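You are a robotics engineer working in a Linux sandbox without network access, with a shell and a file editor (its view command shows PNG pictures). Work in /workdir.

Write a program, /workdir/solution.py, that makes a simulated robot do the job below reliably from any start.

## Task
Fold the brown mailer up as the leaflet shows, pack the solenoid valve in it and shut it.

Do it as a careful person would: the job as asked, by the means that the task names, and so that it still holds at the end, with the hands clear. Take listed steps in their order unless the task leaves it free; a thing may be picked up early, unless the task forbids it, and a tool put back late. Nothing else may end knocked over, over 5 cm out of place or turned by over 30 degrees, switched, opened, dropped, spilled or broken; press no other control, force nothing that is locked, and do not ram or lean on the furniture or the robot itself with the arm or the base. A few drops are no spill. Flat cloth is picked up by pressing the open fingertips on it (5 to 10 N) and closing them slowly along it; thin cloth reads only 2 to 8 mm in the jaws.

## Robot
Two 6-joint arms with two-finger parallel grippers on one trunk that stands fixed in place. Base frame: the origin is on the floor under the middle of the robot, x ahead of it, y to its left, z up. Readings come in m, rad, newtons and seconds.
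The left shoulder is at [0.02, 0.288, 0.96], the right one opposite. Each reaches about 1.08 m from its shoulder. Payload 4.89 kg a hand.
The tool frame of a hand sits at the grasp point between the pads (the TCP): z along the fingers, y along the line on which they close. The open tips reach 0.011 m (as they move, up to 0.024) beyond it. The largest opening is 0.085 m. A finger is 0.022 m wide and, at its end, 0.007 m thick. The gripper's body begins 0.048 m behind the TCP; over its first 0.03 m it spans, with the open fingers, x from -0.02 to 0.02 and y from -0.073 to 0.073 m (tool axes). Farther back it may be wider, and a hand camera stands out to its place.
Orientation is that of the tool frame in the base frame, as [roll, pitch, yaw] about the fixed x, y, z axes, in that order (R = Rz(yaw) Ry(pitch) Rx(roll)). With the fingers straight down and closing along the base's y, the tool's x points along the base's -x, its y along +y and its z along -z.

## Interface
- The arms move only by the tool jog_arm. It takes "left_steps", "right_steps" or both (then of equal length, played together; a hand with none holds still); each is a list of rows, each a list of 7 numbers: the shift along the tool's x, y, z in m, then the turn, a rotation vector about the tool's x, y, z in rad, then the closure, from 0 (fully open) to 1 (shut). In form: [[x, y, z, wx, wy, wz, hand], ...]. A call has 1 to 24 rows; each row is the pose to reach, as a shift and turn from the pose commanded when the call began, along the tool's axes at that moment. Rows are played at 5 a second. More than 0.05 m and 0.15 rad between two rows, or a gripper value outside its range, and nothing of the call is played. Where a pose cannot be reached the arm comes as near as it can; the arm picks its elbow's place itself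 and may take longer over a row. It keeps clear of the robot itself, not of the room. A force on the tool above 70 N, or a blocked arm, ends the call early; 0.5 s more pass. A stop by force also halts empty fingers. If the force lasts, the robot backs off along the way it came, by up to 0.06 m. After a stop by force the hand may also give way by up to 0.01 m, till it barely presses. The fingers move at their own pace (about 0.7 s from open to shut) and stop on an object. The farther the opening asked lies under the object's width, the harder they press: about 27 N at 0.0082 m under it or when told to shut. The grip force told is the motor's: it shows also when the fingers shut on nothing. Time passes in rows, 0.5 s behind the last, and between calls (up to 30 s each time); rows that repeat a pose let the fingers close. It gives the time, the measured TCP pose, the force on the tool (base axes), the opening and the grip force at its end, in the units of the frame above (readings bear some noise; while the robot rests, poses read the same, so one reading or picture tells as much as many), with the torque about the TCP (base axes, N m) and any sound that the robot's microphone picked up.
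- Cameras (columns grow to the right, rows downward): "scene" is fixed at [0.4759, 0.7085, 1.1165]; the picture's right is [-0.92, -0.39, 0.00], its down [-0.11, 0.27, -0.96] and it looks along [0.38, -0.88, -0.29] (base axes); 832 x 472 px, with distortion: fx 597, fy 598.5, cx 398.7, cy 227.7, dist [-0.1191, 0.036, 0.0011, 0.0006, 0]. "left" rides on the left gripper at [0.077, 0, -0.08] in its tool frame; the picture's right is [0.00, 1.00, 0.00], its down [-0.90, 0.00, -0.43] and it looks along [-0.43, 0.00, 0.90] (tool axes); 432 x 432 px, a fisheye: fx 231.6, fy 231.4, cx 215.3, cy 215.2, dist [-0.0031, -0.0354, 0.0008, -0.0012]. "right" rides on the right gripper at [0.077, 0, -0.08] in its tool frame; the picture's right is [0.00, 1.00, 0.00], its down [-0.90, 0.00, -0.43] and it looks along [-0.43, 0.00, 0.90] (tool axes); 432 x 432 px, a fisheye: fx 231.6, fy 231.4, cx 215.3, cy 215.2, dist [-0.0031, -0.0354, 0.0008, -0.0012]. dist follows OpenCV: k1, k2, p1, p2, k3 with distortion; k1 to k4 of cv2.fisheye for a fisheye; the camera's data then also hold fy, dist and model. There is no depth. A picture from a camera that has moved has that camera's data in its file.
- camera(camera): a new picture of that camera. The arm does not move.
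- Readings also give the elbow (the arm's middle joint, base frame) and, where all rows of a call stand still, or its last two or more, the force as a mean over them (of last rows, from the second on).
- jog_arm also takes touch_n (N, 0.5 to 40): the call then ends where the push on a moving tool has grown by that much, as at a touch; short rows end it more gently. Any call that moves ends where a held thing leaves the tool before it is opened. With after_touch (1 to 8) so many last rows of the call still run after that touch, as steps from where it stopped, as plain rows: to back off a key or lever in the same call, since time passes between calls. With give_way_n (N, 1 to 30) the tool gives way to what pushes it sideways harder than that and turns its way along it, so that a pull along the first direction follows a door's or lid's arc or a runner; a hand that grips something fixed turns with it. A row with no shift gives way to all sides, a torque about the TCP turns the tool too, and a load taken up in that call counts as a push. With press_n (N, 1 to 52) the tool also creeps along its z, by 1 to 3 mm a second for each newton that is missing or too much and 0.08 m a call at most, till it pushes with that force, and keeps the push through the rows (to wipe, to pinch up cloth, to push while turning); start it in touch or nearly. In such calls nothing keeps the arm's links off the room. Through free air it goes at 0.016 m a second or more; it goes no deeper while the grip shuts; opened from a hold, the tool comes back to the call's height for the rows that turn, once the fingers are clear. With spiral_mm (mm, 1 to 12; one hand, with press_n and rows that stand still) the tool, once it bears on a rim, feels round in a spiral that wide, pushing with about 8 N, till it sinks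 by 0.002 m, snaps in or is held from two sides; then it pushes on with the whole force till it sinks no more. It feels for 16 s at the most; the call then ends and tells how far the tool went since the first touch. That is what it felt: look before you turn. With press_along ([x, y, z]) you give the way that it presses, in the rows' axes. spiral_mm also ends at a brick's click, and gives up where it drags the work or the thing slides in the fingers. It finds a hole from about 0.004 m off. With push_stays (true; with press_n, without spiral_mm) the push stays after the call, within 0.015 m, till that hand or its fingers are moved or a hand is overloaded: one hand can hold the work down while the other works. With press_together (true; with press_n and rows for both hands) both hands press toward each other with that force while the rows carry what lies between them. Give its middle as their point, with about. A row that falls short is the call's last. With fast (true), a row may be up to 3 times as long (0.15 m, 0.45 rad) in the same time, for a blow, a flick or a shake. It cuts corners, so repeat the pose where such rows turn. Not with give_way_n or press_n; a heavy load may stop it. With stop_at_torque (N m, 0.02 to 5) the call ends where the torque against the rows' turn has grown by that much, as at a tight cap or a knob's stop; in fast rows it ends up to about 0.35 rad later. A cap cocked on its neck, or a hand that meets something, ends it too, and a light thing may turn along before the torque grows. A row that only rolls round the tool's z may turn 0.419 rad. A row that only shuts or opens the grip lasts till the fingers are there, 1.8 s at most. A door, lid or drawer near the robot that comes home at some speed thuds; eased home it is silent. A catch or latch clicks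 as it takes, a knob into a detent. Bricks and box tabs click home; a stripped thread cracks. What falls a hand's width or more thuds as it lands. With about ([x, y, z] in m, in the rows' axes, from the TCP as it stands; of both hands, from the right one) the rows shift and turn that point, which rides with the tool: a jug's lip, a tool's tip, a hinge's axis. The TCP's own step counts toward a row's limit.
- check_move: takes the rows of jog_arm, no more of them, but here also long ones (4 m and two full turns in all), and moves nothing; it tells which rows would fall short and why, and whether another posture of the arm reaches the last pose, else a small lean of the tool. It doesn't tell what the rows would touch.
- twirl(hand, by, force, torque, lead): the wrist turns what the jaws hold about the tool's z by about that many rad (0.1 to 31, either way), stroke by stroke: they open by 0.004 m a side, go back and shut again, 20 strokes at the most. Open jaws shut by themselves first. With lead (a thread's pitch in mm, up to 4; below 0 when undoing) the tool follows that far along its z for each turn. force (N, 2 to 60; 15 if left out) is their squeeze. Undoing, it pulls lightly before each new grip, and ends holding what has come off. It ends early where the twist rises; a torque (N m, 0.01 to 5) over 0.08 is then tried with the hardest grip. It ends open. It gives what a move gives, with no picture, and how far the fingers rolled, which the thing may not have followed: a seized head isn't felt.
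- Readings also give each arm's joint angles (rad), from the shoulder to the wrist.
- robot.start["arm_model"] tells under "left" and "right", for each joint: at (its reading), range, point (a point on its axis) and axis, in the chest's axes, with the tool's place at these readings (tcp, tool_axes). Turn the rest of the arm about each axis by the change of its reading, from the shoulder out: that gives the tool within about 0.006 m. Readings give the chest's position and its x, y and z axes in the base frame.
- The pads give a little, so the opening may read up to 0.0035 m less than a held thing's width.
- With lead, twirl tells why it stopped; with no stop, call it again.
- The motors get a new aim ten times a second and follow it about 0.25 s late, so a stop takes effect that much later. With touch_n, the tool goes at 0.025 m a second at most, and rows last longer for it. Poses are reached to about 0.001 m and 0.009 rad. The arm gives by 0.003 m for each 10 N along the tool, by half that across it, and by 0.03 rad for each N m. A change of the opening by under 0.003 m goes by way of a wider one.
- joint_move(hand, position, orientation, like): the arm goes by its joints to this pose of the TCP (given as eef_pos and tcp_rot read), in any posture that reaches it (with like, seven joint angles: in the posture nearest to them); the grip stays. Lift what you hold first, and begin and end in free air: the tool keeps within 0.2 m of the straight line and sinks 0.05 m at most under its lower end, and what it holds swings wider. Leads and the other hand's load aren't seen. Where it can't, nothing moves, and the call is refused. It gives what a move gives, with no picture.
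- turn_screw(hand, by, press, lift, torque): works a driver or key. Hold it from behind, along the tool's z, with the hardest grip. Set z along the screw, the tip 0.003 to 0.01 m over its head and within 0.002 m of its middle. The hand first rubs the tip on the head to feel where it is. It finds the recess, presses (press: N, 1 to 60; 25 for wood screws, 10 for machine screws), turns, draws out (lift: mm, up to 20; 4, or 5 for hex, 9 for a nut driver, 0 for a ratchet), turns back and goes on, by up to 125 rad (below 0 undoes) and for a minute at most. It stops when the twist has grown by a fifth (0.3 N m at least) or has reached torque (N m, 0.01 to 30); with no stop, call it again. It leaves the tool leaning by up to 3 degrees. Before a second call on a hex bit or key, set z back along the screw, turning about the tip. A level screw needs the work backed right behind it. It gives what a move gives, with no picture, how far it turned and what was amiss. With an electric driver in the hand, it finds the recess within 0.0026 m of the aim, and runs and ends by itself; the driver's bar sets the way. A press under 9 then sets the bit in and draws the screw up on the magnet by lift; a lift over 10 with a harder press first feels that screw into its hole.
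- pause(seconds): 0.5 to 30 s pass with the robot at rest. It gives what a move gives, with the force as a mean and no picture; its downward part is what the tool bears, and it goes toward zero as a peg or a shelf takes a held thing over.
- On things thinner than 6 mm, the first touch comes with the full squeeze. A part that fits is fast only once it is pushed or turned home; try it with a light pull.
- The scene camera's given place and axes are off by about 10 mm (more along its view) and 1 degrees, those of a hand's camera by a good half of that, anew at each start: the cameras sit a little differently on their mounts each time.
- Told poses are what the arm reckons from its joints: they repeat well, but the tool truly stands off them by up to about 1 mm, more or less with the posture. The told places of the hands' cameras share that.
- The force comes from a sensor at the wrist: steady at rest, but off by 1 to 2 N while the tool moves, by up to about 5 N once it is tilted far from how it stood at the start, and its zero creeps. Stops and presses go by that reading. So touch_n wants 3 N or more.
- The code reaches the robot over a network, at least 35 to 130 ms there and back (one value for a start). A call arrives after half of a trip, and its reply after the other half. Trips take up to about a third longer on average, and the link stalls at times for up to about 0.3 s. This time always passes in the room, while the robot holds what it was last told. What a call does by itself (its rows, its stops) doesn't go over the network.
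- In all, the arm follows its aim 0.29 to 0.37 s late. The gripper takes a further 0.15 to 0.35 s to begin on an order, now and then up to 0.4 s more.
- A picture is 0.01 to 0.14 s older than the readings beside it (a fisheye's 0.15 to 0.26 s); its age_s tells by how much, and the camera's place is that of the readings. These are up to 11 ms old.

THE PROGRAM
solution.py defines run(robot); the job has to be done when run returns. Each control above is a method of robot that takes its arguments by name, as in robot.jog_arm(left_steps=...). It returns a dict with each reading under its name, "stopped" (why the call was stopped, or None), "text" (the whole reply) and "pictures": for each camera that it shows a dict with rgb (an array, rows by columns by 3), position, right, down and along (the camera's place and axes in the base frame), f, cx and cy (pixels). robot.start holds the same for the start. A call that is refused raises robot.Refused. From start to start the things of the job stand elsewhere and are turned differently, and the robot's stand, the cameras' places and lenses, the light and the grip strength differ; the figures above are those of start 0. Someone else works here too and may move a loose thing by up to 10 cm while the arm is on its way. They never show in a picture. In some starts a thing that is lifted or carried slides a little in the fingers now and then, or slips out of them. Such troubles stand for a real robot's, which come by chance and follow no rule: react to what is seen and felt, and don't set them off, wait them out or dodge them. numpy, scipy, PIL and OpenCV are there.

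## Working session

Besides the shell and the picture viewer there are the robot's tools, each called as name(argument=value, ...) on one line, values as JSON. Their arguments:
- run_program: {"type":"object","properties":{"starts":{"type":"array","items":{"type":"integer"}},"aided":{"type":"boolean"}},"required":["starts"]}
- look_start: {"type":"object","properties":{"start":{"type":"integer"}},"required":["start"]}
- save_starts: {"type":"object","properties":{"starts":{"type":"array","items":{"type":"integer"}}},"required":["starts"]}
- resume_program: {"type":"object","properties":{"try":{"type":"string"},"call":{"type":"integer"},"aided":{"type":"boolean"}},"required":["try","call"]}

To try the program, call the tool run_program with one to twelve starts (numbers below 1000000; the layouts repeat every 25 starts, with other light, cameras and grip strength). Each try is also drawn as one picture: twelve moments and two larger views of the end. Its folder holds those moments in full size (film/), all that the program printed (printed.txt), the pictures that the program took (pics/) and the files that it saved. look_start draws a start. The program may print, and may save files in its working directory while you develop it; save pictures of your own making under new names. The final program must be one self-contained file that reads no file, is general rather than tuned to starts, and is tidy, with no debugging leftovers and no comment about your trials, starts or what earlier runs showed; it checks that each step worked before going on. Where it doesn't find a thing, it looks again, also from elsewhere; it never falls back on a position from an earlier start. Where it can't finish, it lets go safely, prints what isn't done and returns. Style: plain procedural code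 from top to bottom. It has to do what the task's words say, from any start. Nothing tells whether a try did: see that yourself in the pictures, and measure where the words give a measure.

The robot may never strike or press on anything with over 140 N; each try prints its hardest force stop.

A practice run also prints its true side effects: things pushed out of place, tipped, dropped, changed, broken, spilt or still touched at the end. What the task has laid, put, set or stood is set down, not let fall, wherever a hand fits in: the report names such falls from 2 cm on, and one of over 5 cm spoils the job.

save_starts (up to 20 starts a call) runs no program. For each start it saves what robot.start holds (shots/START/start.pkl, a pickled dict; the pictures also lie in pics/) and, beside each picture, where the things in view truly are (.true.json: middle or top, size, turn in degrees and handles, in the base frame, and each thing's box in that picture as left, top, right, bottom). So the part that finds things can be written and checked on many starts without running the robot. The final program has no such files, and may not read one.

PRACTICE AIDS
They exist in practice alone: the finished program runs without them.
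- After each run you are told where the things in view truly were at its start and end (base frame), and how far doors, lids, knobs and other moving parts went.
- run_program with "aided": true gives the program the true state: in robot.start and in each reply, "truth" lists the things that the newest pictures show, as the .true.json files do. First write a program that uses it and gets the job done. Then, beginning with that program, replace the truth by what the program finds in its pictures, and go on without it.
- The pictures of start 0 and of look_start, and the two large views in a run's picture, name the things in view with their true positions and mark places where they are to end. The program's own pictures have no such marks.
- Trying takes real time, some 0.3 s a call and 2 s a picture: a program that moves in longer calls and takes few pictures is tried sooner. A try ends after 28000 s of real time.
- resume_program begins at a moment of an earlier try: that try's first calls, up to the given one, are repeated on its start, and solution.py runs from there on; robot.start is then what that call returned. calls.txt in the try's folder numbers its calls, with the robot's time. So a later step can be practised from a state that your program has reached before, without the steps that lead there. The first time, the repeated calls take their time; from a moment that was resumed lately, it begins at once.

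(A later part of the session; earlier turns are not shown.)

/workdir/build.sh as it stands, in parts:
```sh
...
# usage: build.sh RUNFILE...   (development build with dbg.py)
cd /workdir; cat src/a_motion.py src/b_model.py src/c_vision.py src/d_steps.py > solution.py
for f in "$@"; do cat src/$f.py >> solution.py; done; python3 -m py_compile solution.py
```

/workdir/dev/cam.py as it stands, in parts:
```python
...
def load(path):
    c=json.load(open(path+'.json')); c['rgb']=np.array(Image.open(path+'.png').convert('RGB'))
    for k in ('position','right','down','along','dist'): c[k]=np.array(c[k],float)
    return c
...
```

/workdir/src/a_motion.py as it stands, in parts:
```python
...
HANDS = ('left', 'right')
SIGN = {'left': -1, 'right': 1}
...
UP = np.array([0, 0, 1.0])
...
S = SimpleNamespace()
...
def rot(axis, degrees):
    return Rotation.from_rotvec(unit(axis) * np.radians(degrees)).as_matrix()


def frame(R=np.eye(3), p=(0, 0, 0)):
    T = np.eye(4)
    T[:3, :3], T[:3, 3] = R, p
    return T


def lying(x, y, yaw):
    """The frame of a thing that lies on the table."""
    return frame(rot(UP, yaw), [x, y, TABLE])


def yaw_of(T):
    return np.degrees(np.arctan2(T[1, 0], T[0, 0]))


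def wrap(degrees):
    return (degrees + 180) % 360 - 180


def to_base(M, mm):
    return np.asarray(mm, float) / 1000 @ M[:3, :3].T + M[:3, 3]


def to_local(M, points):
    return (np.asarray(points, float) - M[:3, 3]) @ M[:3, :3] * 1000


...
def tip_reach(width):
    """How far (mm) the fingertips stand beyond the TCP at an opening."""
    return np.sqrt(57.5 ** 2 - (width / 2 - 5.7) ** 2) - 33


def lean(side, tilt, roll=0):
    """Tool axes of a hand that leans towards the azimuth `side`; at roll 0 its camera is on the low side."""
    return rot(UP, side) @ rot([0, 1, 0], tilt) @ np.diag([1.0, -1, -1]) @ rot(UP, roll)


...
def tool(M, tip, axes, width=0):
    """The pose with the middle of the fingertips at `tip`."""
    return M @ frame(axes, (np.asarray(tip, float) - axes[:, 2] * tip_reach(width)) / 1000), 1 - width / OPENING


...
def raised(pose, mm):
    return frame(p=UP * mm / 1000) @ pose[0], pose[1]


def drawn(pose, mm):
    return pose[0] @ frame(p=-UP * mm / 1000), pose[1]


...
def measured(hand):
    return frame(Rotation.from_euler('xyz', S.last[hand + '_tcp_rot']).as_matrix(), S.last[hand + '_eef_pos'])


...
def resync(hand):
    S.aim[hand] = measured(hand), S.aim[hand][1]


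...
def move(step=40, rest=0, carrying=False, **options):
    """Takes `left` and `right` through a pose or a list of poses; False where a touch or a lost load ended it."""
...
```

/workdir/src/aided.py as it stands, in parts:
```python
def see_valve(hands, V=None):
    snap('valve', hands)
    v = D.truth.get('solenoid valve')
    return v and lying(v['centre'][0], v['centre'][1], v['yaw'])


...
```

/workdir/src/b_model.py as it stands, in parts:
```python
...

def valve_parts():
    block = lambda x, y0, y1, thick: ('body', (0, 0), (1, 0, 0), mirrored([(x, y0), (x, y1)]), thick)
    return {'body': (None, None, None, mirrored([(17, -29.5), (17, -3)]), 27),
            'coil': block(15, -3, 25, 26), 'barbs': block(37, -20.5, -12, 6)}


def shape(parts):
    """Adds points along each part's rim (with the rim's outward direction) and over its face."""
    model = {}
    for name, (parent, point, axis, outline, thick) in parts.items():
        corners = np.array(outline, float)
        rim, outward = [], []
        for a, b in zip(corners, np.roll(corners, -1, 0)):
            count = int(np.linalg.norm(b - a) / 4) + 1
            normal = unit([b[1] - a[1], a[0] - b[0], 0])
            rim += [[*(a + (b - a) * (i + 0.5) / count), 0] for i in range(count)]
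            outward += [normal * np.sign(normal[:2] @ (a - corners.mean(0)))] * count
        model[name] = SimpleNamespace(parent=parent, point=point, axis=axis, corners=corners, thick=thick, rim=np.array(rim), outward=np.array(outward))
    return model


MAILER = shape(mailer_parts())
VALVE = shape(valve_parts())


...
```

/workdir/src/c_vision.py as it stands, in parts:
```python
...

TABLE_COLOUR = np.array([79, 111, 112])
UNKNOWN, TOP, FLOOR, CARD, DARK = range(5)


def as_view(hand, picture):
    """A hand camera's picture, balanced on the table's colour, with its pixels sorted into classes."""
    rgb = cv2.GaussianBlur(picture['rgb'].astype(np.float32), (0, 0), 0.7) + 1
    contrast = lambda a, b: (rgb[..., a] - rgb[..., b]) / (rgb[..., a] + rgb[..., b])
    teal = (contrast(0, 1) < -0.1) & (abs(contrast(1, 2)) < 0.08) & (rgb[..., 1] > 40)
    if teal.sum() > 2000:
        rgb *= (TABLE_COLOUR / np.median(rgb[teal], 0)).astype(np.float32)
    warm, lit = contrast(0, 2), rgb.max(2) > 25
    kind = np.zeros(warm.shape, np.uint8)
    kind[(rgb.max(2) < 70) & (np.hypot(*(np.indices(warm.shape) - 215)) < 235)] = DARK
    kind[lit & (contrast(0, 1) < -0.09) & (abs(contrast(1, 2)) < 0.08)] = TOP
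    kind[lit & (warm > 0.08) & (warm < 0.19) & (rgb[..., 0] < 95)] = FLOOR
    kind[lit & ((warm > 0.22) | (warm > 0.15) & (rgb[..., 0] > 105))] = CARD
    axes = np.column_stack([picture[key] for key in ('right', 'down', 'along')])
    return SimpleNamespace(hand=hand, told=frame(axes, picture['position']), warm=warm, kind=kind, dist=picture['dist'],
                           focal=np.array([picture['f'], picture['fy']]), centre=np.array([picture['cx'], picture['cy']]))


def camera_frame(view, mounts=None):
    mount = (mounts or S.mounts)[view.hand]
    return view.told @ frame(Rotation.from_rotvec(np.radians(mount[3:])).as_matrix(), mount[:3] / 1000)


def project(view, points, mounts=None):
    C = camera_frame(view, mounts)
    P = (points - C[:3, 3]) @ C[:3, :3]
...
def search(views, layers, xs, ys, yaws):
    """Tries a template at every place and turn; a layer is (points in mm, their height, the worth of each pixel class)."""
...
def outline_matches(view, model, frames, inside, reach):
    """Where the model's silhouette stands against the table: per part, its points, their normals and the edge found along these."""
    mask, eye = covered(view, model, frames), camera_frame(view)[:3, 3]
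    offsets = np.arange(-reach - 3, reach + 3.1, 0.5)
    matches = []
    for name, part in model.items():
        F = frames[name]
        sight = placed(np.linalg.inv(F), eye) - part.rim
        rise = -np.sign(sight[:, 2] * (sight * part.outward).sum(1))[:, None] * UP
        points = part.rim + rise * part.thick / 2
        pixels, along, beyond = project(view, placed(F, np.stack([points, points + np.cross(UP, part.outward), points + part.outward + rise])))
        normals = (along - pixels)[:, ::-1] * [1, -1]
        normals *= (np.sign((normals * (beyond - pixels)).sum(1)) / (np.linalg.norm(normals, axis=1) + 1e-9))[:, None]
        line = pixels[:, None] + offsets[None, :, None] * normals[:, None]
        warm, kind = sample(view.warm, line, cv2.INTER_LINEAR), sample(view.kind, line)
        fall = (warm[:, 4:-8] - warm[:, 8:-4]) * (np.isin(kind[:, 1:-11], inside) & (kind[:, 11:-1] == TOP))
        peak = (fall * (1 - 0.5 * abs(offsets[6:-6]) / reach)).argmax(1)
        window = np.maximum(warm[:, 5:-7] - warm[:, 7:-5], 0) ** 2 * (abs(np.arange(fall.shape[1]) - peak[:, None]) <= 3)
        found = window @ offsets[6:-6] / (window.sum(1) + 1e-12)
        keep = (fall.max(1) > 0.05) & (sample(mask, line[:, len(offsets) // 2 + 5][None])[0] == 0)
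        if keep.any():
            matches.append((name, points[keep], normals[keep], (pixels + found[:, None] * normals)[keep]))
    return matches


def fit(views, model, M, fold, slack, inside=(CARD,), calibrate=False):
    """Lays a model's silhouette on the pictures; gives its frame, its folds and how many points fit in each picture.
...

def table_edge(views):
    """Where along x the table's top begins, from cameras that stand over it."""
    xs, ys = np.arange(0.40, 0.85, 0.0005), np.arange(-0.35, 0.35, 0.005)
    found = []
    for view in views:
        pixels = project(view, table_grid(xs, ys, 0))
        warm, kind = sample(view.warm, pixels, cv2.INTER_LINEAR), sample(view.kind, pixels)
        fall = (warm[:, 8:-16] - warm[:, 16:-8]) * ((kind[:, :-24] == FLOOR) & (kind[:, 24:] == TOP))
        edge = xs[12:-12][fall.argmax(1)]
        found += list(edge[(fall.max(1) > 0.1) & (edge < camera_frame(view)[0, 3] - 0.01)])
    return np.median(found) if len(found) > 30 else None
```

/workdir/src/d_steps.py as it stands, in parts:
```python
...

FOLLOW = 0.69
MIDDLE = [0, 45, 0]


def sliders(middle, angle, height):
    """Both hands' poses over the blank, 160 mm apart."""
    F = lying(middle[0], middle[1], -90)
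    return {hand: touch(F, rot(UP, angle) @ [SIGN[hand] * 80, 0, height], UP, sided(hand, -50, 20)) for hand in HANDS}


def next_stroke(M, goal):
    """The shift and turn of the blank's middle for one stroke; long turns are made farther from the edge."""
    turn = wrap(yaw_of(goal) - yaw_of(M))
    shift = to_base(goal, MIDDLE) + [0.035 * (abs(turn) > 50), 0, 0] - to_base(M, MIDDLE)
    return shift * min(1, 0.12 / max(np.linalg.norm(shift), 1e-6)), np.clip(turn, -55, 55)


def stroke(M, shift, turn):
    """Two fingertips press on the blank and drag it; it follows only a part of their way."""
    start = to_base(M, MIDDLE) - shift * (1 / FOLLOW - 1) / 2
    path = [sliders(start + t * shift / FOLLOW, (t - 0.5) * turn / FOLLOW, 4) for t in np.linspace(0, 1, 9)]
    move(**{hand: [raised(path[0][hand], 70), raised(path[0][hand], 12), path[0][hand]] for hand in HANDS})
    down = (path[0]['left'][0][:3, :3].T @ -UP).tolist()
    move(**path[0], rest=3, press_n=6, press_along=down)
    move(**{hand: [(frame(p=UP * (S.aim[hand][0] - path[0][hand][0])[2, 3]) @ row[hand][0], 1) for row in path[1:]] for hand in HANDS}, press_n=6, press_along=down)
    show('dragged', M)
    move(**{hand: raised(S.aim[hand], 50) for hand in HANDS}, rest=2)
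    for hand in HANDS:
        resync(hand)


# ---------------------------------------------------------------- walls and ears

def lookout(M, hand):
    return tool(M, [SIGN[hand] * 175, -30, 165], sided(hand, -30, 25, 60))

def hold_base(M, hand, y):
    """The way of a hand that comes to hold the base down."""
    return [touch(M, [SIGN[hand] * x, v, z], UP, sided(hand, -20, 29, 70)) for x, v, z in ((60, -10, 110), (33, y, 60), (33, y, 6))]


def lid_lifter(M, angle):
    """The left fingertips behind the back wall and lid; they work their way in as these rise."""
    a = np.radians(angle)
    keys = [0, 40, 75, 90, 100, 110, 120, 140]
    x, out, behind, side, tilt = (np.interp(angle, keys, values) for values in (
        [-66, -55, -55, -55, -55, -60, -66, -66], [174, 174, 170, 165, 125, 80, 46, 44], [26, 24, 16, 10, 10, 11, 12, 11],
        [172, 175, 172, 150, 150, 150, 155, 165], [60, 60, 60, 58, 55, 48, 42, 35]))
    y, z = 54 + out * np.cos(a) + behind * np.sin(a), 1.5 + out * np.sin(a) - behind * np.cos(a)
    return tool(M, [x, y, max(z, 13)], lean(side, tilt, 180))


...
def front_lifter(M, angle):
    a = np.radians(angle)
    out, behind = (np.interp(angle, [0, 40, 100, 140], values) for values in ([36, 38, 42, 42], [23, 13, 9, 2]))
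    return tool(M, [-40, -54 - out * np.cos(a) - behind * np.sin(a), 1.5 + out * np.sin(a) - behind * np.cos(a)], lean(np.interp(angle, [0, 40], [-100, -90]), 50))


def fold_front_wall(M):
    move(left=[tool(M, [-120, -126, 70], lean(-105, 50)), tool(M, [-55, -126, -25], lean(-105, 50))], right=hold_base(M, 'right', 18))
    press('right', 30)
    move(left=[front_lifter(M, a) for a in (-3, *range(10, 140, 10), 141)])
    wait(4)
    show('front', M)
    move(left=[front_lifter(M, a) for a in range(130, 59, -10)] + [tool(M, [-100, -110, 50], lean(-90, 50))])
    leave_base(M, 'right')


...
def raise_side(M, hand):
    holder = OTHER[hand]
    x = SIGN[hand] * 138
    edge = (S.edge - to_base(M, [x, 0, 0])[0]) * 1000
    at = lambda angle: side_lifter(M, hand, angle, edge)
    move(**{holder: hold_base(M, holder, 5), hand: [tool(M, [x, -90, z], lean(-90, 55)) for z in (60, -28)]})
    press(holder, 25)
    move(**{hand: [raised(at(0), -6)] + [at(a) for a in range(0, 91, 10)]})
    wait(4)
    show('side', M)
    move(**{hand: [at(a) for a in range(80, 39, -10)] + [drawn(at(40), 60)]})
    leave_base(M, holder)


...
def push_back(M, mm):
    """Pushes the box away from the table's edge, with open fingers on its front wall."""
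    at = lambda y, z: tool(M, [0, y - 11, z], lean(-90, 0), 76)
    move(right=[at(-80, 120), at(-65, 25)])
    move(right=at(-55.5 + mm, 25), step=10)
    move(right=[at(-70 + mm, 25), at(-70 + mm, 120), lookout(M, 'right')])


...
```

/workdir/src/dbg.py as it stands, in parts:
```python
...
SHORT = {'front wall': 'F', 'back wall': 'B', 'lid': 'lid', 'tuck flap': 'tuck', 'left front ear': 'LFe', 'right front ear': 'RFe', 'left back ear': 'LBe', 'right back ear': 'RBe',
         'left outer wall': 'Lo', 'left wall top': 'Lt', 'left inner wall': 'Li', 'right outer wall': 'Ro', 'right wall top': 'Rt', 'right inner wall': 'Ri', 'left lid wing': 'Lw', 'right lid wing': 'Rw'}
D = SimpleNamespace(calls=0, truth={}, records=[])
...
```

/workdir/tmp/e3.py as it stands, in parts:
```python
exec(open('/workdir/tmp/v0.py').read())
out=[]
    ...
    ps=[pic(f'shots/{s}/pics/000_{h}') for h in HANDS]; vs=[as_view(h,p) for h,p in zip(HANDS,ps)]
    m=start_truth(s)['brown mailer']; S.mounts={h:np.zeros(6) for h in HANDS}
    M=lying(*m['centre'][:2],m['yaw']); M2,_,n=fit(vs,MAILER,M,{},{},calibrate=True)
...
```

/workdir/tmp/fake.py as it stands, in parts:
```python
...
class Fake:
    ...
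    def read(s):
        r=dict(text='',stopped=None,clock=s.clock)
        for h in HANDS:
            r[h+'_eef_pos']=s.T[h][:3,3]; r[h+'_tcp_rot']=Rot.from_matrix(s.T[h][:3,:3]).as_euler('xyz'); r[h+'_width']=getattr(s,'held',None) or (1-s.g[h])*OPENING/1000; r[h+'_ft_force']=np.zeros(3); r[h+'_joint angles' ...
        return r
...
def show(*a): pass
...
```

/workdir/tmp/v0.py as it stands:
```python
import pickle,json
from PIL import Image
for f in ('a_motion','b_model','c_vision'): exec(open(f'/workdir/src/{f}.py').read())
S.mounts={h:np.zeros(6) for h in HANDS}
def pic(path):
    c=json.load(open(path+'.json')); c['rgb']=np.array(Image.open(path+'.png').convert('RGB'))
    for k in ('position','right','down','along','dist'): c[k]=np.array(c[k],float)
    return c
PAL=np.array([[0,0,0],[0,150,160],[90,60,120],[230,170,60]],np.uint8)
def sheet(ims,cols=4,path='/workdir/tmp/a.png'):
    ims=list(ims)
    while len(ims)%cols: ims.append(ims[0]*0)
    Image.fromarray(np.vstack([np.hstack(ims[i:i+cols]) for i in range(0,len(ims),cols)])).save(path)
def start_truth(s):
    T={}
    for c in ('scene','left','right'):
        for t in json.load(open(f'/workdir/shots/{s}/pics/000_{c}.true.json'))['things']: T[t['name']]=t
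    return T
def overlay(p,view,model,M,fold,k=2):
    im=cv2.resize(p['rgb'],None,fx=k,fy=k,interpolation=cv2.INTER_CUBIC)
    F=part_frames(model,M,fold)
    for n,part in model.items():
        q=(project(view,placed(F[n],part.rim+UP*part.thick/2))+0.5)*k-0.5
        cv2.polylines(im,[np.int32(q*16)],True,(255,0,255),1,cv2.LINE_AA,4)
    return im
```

```bash
cd /workdir && python3 - <<'EOF'
s=open('src/d_steps.py').read()
s=s.replace("lean(np.interp(angle, [0, 40], [-100, -90]), 50))","lean(-90, np.interp(angle, [0, 40], [42, 50])))")
s=s.replace("""    move(left=[tool(M, [-120, -126, 70], lean(-105, 50)), tool(M, [-55, -126, -25], lean(-105, 50))], right=hold_base(M, 'right', 18))
""","""    under = raised(front_lifter(M, 0), -22)
    move(left=[tool(M, [-110, -130, 90], lean(-90, 42)), drawn(under, 90), under], right=hold_base(M, 'right', 18))
""").replace("for a in (-3, *range(10, 140, 10), 141)]","for a in (*range(0, 140, 10), 141)]")
s=s.replace("[tool(M, [x, -90, z], lean(-90, 55)) for z in (60, -28)]","[tool(M, [x, y, z], lean(-90, 55)) for y, z in ((-95, 60), (-78, -28))]")
a=s.index("def stroke("); b=s.index("# ---------------------------------------------------------------- walls and ears")
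s=s[:a]+'''def stroke(M, shift, turn):
    """Two fingertips press on the blank and drag it; it follows only a part of their way."""
    drag, swing = shift / FOLLOW_SHIFT, turn / FOLLOW_TURN
    start = to_base(M, MIDDLE) - (drag - shift) / 2
    start[0] = max(start[0], S.edge + 0.015 + 0.08 * abs(np.sin(np.radians(swing / 2))) - min(drag[0], 0))
    path = [sliders(start + t * drag, (t - 0.5) * swing) for t in np.linspace(0, 1, 9)]
    down = (path[0]['left'][0][:3, :3].T @ -UP).tolist()
    move(**{hand: [raised(path[0][hand], mm) for mm in (70, 12, 0)] for hand in HANDS})
    move(**path[0], rest=3, press_n=20, press_along=down)
    sunk = {hand: (S.aim[hand][0] - path[0][hand][0])[2, 3] * 1000 for hand in HANDS}
    move(**{hand: [raised(row[hand], sunk[hand]) for row in path[1:]] for hand in HANDS}, press_n=20, press_along=down)
    show('dragged', M)
    move(**{hand: raised(S.aim[hand], 50) for hand in HANDS}, rest=2)
    for hand in HANDS:
        resync(hand)


'''+s[b:]
s=s.replace("FOLLOW = 0.69\n","FOLLOW_SHIFT, FOLLOW_TURN = 0.68, 0.56\n").replace("def sliders(middle, angle, height):","def sliders(middle, angle):").replace("[SIGN[hand] * 80, 0, height]","[SIGN[hand] * 80, 0, 4]").replace("np.clip(turn, -55, 55)","np.clip(turn, -45, 45)")
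open('src/d_steps.py','w').write(s)
EOF
cat > tmp/r0.py <<'EOF'
exec(open('/workdir/tmp/v0.py').read())
PAL=np.array([[0,0,0],[0,150,160],[90,60,120],[230,170,60],[255,0,0]],np.uint8)
NAME=lambda n:'brown mailer '+n.replace(' wing',' lid wing')
def records(run): return pickle.load(open(f'/workdir/runs/{run}/records.pkl','rb'))
def truth_state(T):
    m=T['brown mailer']; yaw=np.radians(m['yaw']); c=np.array(m['centre']); num=0j
    for name,p in {'left outer wall':-93.2,'right outer wall':93.2,'front wall':-54j,'back wall':54j}.items():
        if 'brown mailer '+name in T:
            d=np.array(T['brown mailer '+name]['pivot'])-c; num+=complex(d[0],d[1])*np.conj(p)
    if num!=0: yaw+=0.5*np.angle(num*np.exp(-1j*yaw))
    return lying(c[0],c[1],np.degrees(yaw)),{n:T[NAME(n)]['now'] for n in MAILER if NAME(n) in T}
def calibrate(R):
    views=[as_view(h,p) for r in R if r['label']=='cal' for h,p in r['pics'].items()]
    S.mounts={h:np.zeros(6) for h in HANDS}; M,_=truth_state(R[0]['truth'])
    return fit(views,MAILER,M,{},{},calibrate=True)
EOF
cat > tmp/r1.py <<'EOF'
exec(open('/workdir/tmp/r0.py').read())
R=records('029_start4'); print([r['label'] for r in R])
ims=[]
for l in ('front/a','front/b','right ears/a','right ears/b','right side/a','right side/b'):
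    r=[r for r in R if r['label']==l][0]; ims+=[r['pics'][h]['rgb'] for h in HANDS]
sheet(ims,4)
EOF
python3 tmp/r1.py
```

```text
['cal', 'cal', 'cal', 'cal', 'valve', 'valve', 'slide', 'slide', 'slide', 'slide', 'slide', 'slide', 'slide', 'slide', 'flat/a', 'flat/b', 'back/a', 'back/b', 'front/a', 'front/b', 'left ears/a', 'left ears/b', 'right ears/a', 'right ears/b', 'left side/a', 'left side/b', 'right side/a', 'right side/b', 'left roll/a', 'left roll/b', 'right roll/a', 'right roll/b', 'tray/a', 'tray/b']
```

View /workdir/tmp/a.png

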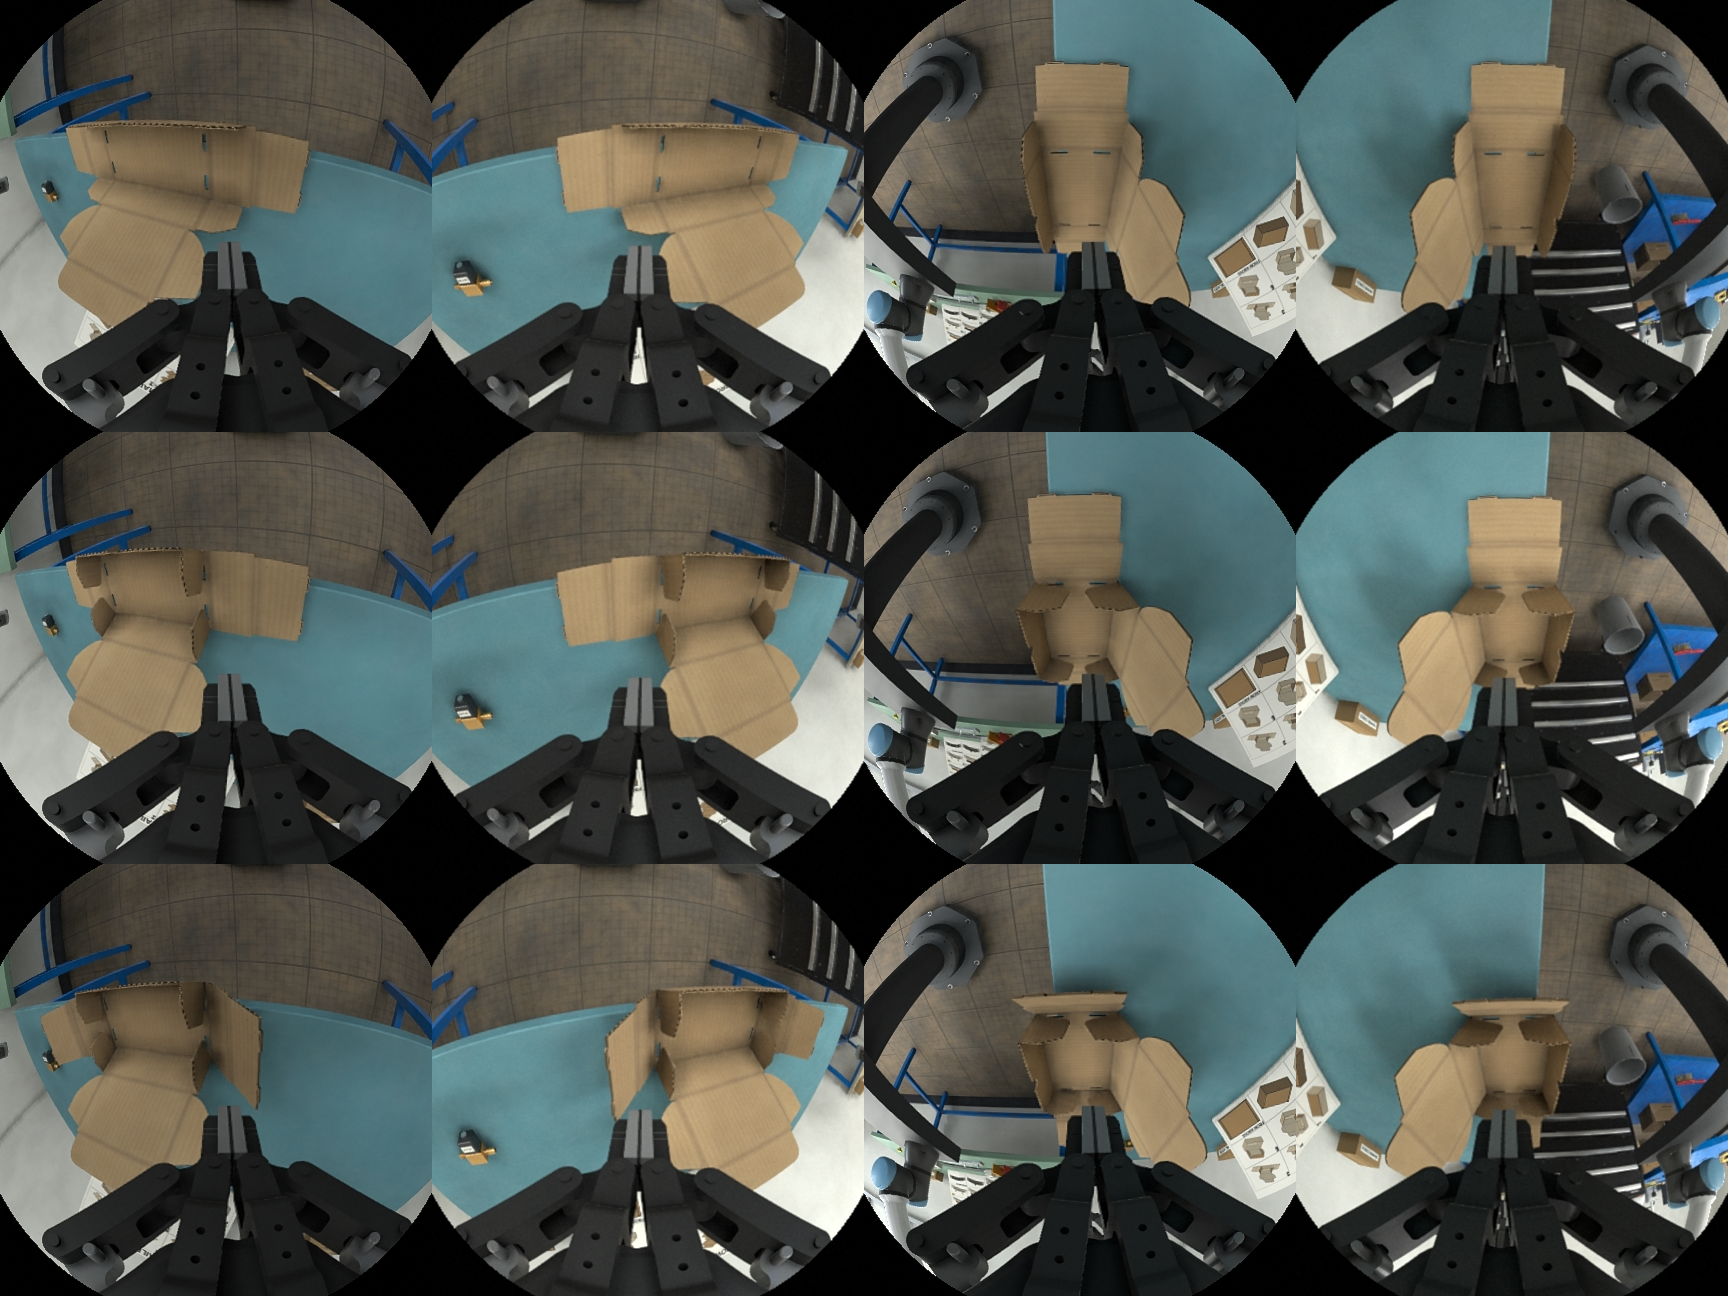

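```bash
cd /workdir && sed -i 's/(kind\[:, 11:-1\] == TOP))/np.isin(kind[:, 11:-1], OUTSIDE))/' src/c_vision.py && sed -i 's/^UNKNOWN, TOP, FLOOR, CARD, DARK = range(5)/UNKNOWN, TOP, FLOOR, CARD, DARK = range(5)\nOUTSIDE = TOP, FLOOR/' src/c_vision.py && cat > tmp/r2.py <<'EOF'
exec(open('/workdir/tmp/r0.py').read())
import sys
R=records(sys.argv[1]); calibrate(R)
STAGES=[('flat',{}),('back',{'back wall':75}),('front',{'front wall':76}),
 ('left ears',{'left front ear':89,'left back ear':89,'back wall':70}),('right ears',{'right front ear':89,'right back ear':89}),
 ('left side',{'left outer wall':46}),('right side',{'right outer wall':46}),
 ('left roll',{'left outer wall':90,'left wall top':88,'left inner wall':91,'front wall':88,'back wall':88}),
 ('right roll',{'right outer wall':90,'right wall top':88,'right inner wall':91}),('tray',{}),('valve',{}),('left wing',{'left wing':93}),('right wing',{'right wing':93}),
 ('flap',{'lid':24,'tuck flap':54,'back wall':91}),('shut',{'lid':91,'tuck flap':90})][:int(sys.argv[2])]
rng=np.random.default_rng(0); fold={}
for l,new in STAGES:
    fold.update(new); rs=[[r for r in R if r['label']==l+k][0] for k in ('/a','/b')]
    M,tf=truth_state({**rs[0]['truth'],**rs[1]['truth']}); V=[[as_view(h,p) for h,p in r['pics'].items()] for r in rs]
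    slack={n:(8 if n in new else 4) for n in fold}; slack.setdefault('lid',2)
    line=f'{l:11s}'
    for OUTSIDE in ((TOP,),(TOP,FLOOR)):
      for k,views in (('a',V[0]),('b',V[1]),('ab',V[0]+V[1])):
        M0=M@frame(rot(UP,1.5),[0.003,-0.003,0]); F,f,n=fit(views,MAILER,M0,fold,slack)
        e=to_local(M,F[:3,3]); worst=max([(abs(f[n_]-tf[n_]),n_) for n_ in f if n_ in tf],default=(0,''))
        line+=' |%s %.1f,%.1f,%.1f n%d w%.0f'%(k,e[0],e[1],wrap(yaw_of(F)-yaw_of(M)),sum(n),worst[0])
    print(line)
EOF
python3 tmp/r2.py 029_start4 7
```

```text
flat        |a 0.8,-1.0,-0.2 n431 w0 |b 0.3,-0.6,-0.2 n458 w0 |ab 0.6,-0.7,-0.2 n882 w0 |a 0.8,-1.2,-0.3 n512 w0 |b 0.3,-1.0,-0.2 n505 w0 |ab 0.5,-1.1,-0.2 n997 w0
back        |a 0.6,-0.3,-0.1 n309 w1 |b 0.1,0.0,-0.2 n222 w1 |ab 0.3,-0.2,-0.2 n527 w0 |a 0.5,-0.7,-0.1 n371 w1 |b 0.2,-0.5,-0.2 n273 w1 |ab 0.3,-0.6,-0.2 n649 w1
front       |a 0.7,-0.1,0.0 n314 w0 |b 0.4,0.4,-0.1 n255 w0 |ab 0.5,0.2,-0.1 n561 w0 |a 0.7,0.1,0.0 n380 w0 |b 0.4,0.3,-0.1 n369 w0 |ab 0.5,0.2,-0.0 n738 w0
left ears   |a 0.7,-0.5,0.0 n323 w5 |b 0.6,-0.2,-0.0 n280 w7 |ab 0.6,-0.4,-0.0 n597 w6 |a 0.6,-0.6,-0.1 n438 w5 |b 0.5,-0.4,-0.0 n396 w8 |ab 0.6,-0.4,-0.0 n803 w6
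right ears  |a 0.8,-0.1,-0.2 n329 w4 |b 1.0,0.4,-0.3 n286 w2 |ab 0.9,0.2,-0.3 n612 w4 |a 0.7,-0.0,-0.4 n465 w4 |b 0.9,0.2,-0.3 n387 w3 |ab 0.8,0.1,-0.3 n835 w5
left side   |a 0.6,0.1,-0.2 n365 w4 |b 0.6,0.9,-0.3 n270 w2 |ab 0.5,0.3,-0.2 n633 w4 |a 0.5,0.3,-0.3 n454 w4 |b 0.6,0.8,-0.4 n368 w2 |ab 0.5,0.4,-0.3 n821 w4
right side  |a 0.7,-0.1,0.3 n371 w4 |b 0.1,0.8,0.2 n271 w2 |ab 0.4,0.3,0.2 n637 w4 |a 0.7,0.2,0.2 n478 w4 |b 0.3,0.7,0.2 n402 w2 |ab 0.5,0.2,0.2 n873 w5
```

```bash
cd /workdir && sed -i 's/np.isin(kind\[:, 11:-1\], OUTSIDE))/(kind[:, 11:-1] == TOP))/; /^OUTSIDE/d' src/c_vision.py && cat > tmp/r3.py <<'EOF'
exec(open('/workdir/tmp/r0.py').read())
ims=[]
for run in ('029_start4','029_start5','029_start21'):
    R=records(run); calibrate(R)
    r=[r for r in R if r['label']=='valve'][1]; p=r['pics']['right']; v=as_view('right',p); t=r['truth']['solenoid valve']
    V=lying(*t['centre'][:2],t['yaw']); c=np.int32(project(v,to_base(V,[0,0,13])))
    k=3; cut=lambda im: cv2.getRectSubPix(im,(480,480),(float(c[0]*k),float(c[1]*k)))
    ims+=[cv2.resize(p['rgb'],(480,480)),cut(overlay(p,v,VALVE,V,{},k)),cut(cv2.resize(PAL[v.kind],None,fx=k,fy=k,interpolation=0))]
    r=R[0]; p=r['pics']['right']; v=as_view('right',p); c=np.int32(project(v,to_base(V,[0,0,13])))
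    ims+=[np.vstack([cut(cv2.resize(i,None,fx=k,fy=k,interpolation=0))[120:360] for i in (p['rgb'],PAL[v.kind])])]
sheet(ims,4)
EOF
python3 tmp/r3.py
```

```text
(no output)
```

View /workdir/tmp/a.png

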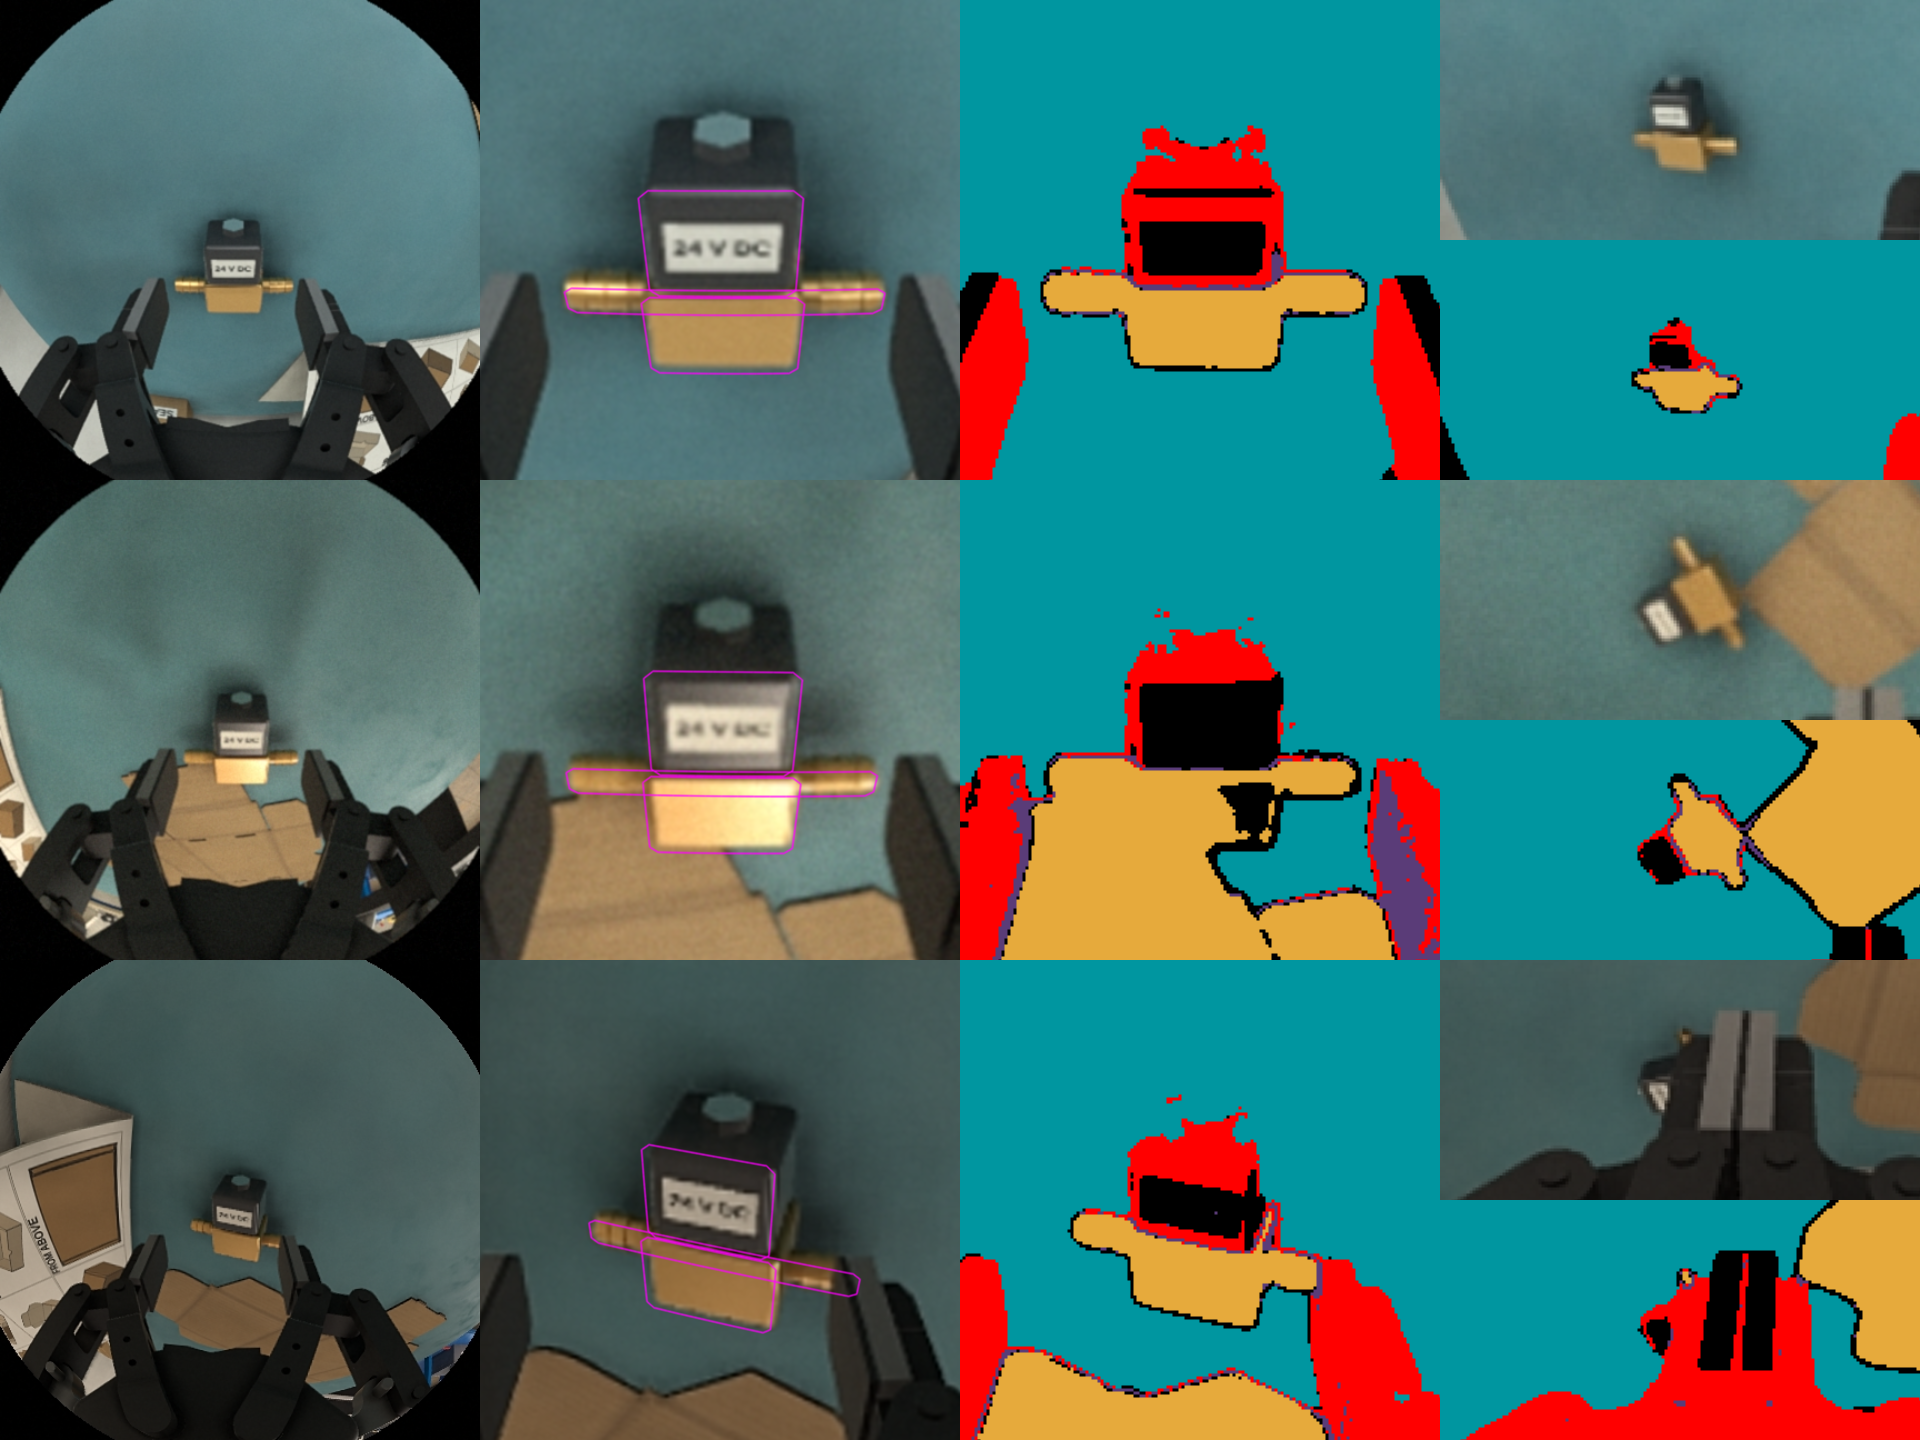

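```bash
cd /workdir && python3 - <<'EOF'
s=open('src/c_vision.py').read()
a=s.index("TABLE_COLOUR ="); b=s.index("def camera_frame")
s=s[:a]+'''TABLE_COLOUR = np.array([79, 111, 112])
HIDDEN, TOP, FLOOR, CARD, GREY = range(5)


def as_view(hand, picture, tool_frame, width):
    """A hand camera's picture, balanced on the table's colour, with its pixels sorted into classes."""
    rgb = cv2.GaussianBlur(picture['rgb'].astype(np.float32), (0, 0), 0.7) + 1
    contrast = lambda a, b: (rgb[..., a] - rgb[..., b]) / (rgb[..., a] + rgb[..., b])
    teal = (contrast(0, 1) < -0.1) & (abs(contrast(1, 2)) < 0.08) & (rgb[..., 1] > 40)
    if teal.sum() > 2000:
        rgb *= (TABLE_COLOUR / np.median(rgb[teal], 0)).astype(np.float32)
    warm, lit = contrast(0, 2), rgb.max(2) > 25
    kind = np.full(warm.shape, GREY, np.uint8)
    kind[lit & (contrast(0, 1) < -0.09) & (abs(contrast(1, 2)) < 0.08)] = TOP
    kind[lit & (warm > 0.08) & (warm < 0.19) & (rgb[..., 0] < 95)] = FLOOR
    kind[lit & ((warm > 0.22) | (warm > 0.15) & (rgb[..., 0] > 105))] = CARD
    kind[np.hypot(*(np.indices(warm.shape) - 215)) > 235] = HIDDEN
    axes = np.column_stack([picture[key] for key in ('right', 'down', 'along')])
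    view = SimpleNamespace(hand=hand, told=frame(axes, picture['position']), warm=warm, kind=kind, dist=picture['dist'],
                           focal=np.array([picture['f'], picture['fy']]), centre=np.array([picture['cx'], picture['cy']]))
    inner, tip = width / 2 - 3, tip_reach(width) + 4
    finger = [(inner, tip), (inner + 19, tip), (inner + 19, tip - 36), (inner + 38, tip - 42), (inner + 45, -90), (-1, -90), (-1, -50), (inner, tip - 44)]
    for side in (-1, 1):
        for x in (-13, 0, 13, 18):
            cv2.fillPoly(kind, [np.int32(project(view, to_base(tool_frame, [(x, side * y, z) for y, z in finger])))], HIDDEN)
    return view


'''+s[b:]
s=s.replace("def table_edge(views):",'''def search_valve(views, xs, ys, yaws):
    patch = lambda x, y0, y1: np.mgrid[-x:x + 1:3, y0:y1 + 1:3].reshape(2, -1).T
    barbs, around = patch(36, -18, -12), patch(48, -43, 41)
    away = np.maximum(abs(around[:, 0]) - 17, abs(around[:, 1] + 2) - 28)
    around = around[(away > 5) & (away < 15) & (abs(around[:, 1] + 15) > 11)]
    return search(views, [(patch(15, -28, -4), 27, [0, -1, 0, 1, -0.3]), (patch(13.5, 0, 24), 26, [0, -1, 0, -1, 1]),
                          (barbs[abs(barbs[:, 0]) > 20], 13, [0, -1, 0, 1, -0.3]), (around[::3], 15, [0, 1, -0.5, -0.2, -1])], xs, ys, yaws)


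def span(middle, half, step):
    return middle + np.arange(-half, half + step / 2, step)


def find_valve(views):
    _, V = search_valve(views, np.arange(S.edge, 1.05, 0.003), np.arange(-0.7, 0.45, 0.003), range(0, 360, 15))
    score, V = search_valve(views, span(V[0, 3], 0.008, 0.001), span(V[1, 3], 0.008, 0.001), span(yaw_of(V), 18, 3))
    return score, V


def table_edge(views):''')
open('src/c_vision.py','w').write(s)
s=open('src/b_model.py').read()
a=s.index("def valve_parts"); b=s.index("def shape")
s=s[:a]+s[b:]
s=s.replace("VALVE = shape(valve_parts())\n","")
open('src/b_model.py','w').write(s)
s=open('tmp/r0.py').read()
s=s.replace("def records(run)","def view_of(h,p): return as_view(h,p,p['tool'],p.get('width',0))\ndef records(run)").replace("[as_view(h,p) for r","[view_of(h,p) for r")
open('tmp/r0.py','w').write(s)
EOF
cat > tmp/r4.py <<'EOF'
exec(open('/workdir/tmp/r0.py').read())
import time
S.edge=0.56; ims=[]
for s in range(25):
    st=pickle.load(open(f'shots/{s}/start.pkl','rb')); S.last=st; S.mounts={h:np.zeros(6) for h in HANDS}
    vs=[as_view(h,pic(f'shots/{s}/pics/000_{h}'),measured(h),85) for h in HANDS]; t=start_truth(s)['solenoid valve']; t0=time.time()
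    sc,V=find_valve(vs); t1=time.time()
    if s<2: ims+=[PAL[v.kind] for v in vs]
    for v in vs: cv2.circle(v.kind,tuple(np.int32(project(v,np.array(t['centre'])))),25,TOP,-1)
    print(s,'%.2f'%sc,np.round((V[:2,3]-t['centre'][:2])*1000),round(wrap(yaw_of(V)-t['yaw'])),'false %.2f'%find_valve(vs)[0],'%.1fs'%(t1-t0))
for run in ('029_start4','029_start5','029_start21'):
    R=records(run); calibrate(R)
    for r in R[:7]:
        if r['label']=='valve' and r is not R[4]: r['pics']['right']['width']=62
        if 'solenoid valve' not in r['truth']: continue
        vs=[view_of(h,p) for h,p in r['pics'].items()]; t=r['truth']['solenoid valve']; sc,V=find_valve(vs)
        if r is R[5] or r is R[0]: ims.append(np.uint8(0.5*PAL[vs[-1].kind]+0.5*r['pics']['right']['rgb']))
        print(run,r['label'],'%.2f'%sc,np.round(to_local(lying(*t['centre'][:2],t['yaw']),V[:3,3])[:2]),round(wrap(yaw_of(V)-t['yaw'])))
sheet(ims,5)
EOF
python3 tmp/r4.py
```

```text
0 1.38 [-4. -3.] -2 false 0.79 0.2s
1 1.42 [-8. -2.] -3 false 1.05 0.2s
2 1.06 [-305.  144.] -29 false 1.06 0.2s
3 1.57 [-9. -5.] -5 false 0.82 0.2s
4 0.95 [-324.  422.] 2 false 0.95 0.2s
5 0.88 [ 39. 340.] 11 false 0.88 0.2s
6 0.78 [-326.  381.] -22 false 0.78 0.2s
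7 1.44 [-10.  -3.] -6 false 0.85 0.2s
8 1.61 [1. 0.] 0 false 0.87 0.2s
9 0.86 [-180.  104.] -178 false 0.86 0.2s
10 0.87 [-43. 278.] -133 false 0.87 0.2s
11 1.53 [-9.  4.] -5 false 0.76 0.2s
12 1.07 [5. 0.] -4 false 0.82 0.2s
13 1.56 [-2. -4.] 1 false 0.87 0.2s
14 1.35 [-3. -5.] -2 false 0.78 0.2s
15 0.87 [-295.  194.] 57 false 0.87 0.2s
16 0.79 [ 11. 271.] 174 false 0.79 0.2s
17 1.36 [2. 4.] 0 false 0.72 0.2s
18 1.25 [-4. -3.] 0 false 0.74 0.2s
19 0.90 [ 50. 410.] -165 false 0.90 0.2s
20 1.43 [-8. -1.] 1 false 0.75 0.2s
21 0.77 [-44. 123.] 175 false 0.79 0.2s
22 1.51 [-2. -2.] 4 false 0.89 0.2s
23 0.85 [-13.   3.] 0 false 0.82 0.2s
24 0.76 [-200.  313.] -137 false 0.76 0.2s
029_start4 cal 1.71 [2. 3.] 2
029_start4 cal 0.69 [ 170. -130.] 2
029_start4 cal 0.93 [1. 1.] -1
029_start4 cal 0.87 [29. 22.] 53
029_start4 valve 0.86 [1. 2.] 2
029_start4 valve 0.88 [-0.  1.] 2
029_start4 slide 0.91 [3. 2.] 0
029_start5 cal 1.56 [-0. -1.] -1
029_start5 cal 1.22 [-289. -131.] -91
029_start5 cal 1.19 [-250.  -69.] -106
029_start5 cal 0.90 [ 1. -3.] -1
029_start5 valve 0.86 [ 0. -1.] -1
029_start5 valve 0.77 [ 0. -1.] -1
029_start5 slide 0.88 [ 4. -1.] 0
029_start21 cal 0.80 [  40. -117.] -32
029_start21 cal 0.85 [ 3. -2.] 1
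029_start21 cal 0.93 [ 2. -1.] 1
029_start21 cal 0.73 [ 248. -266.] -101
029_start21 valve 0.44 [  21. -140.] 61
029_start21 valve 0.84 [1. 2.] 1
029_start21 slide 0.88 [5. 2.] 2
```

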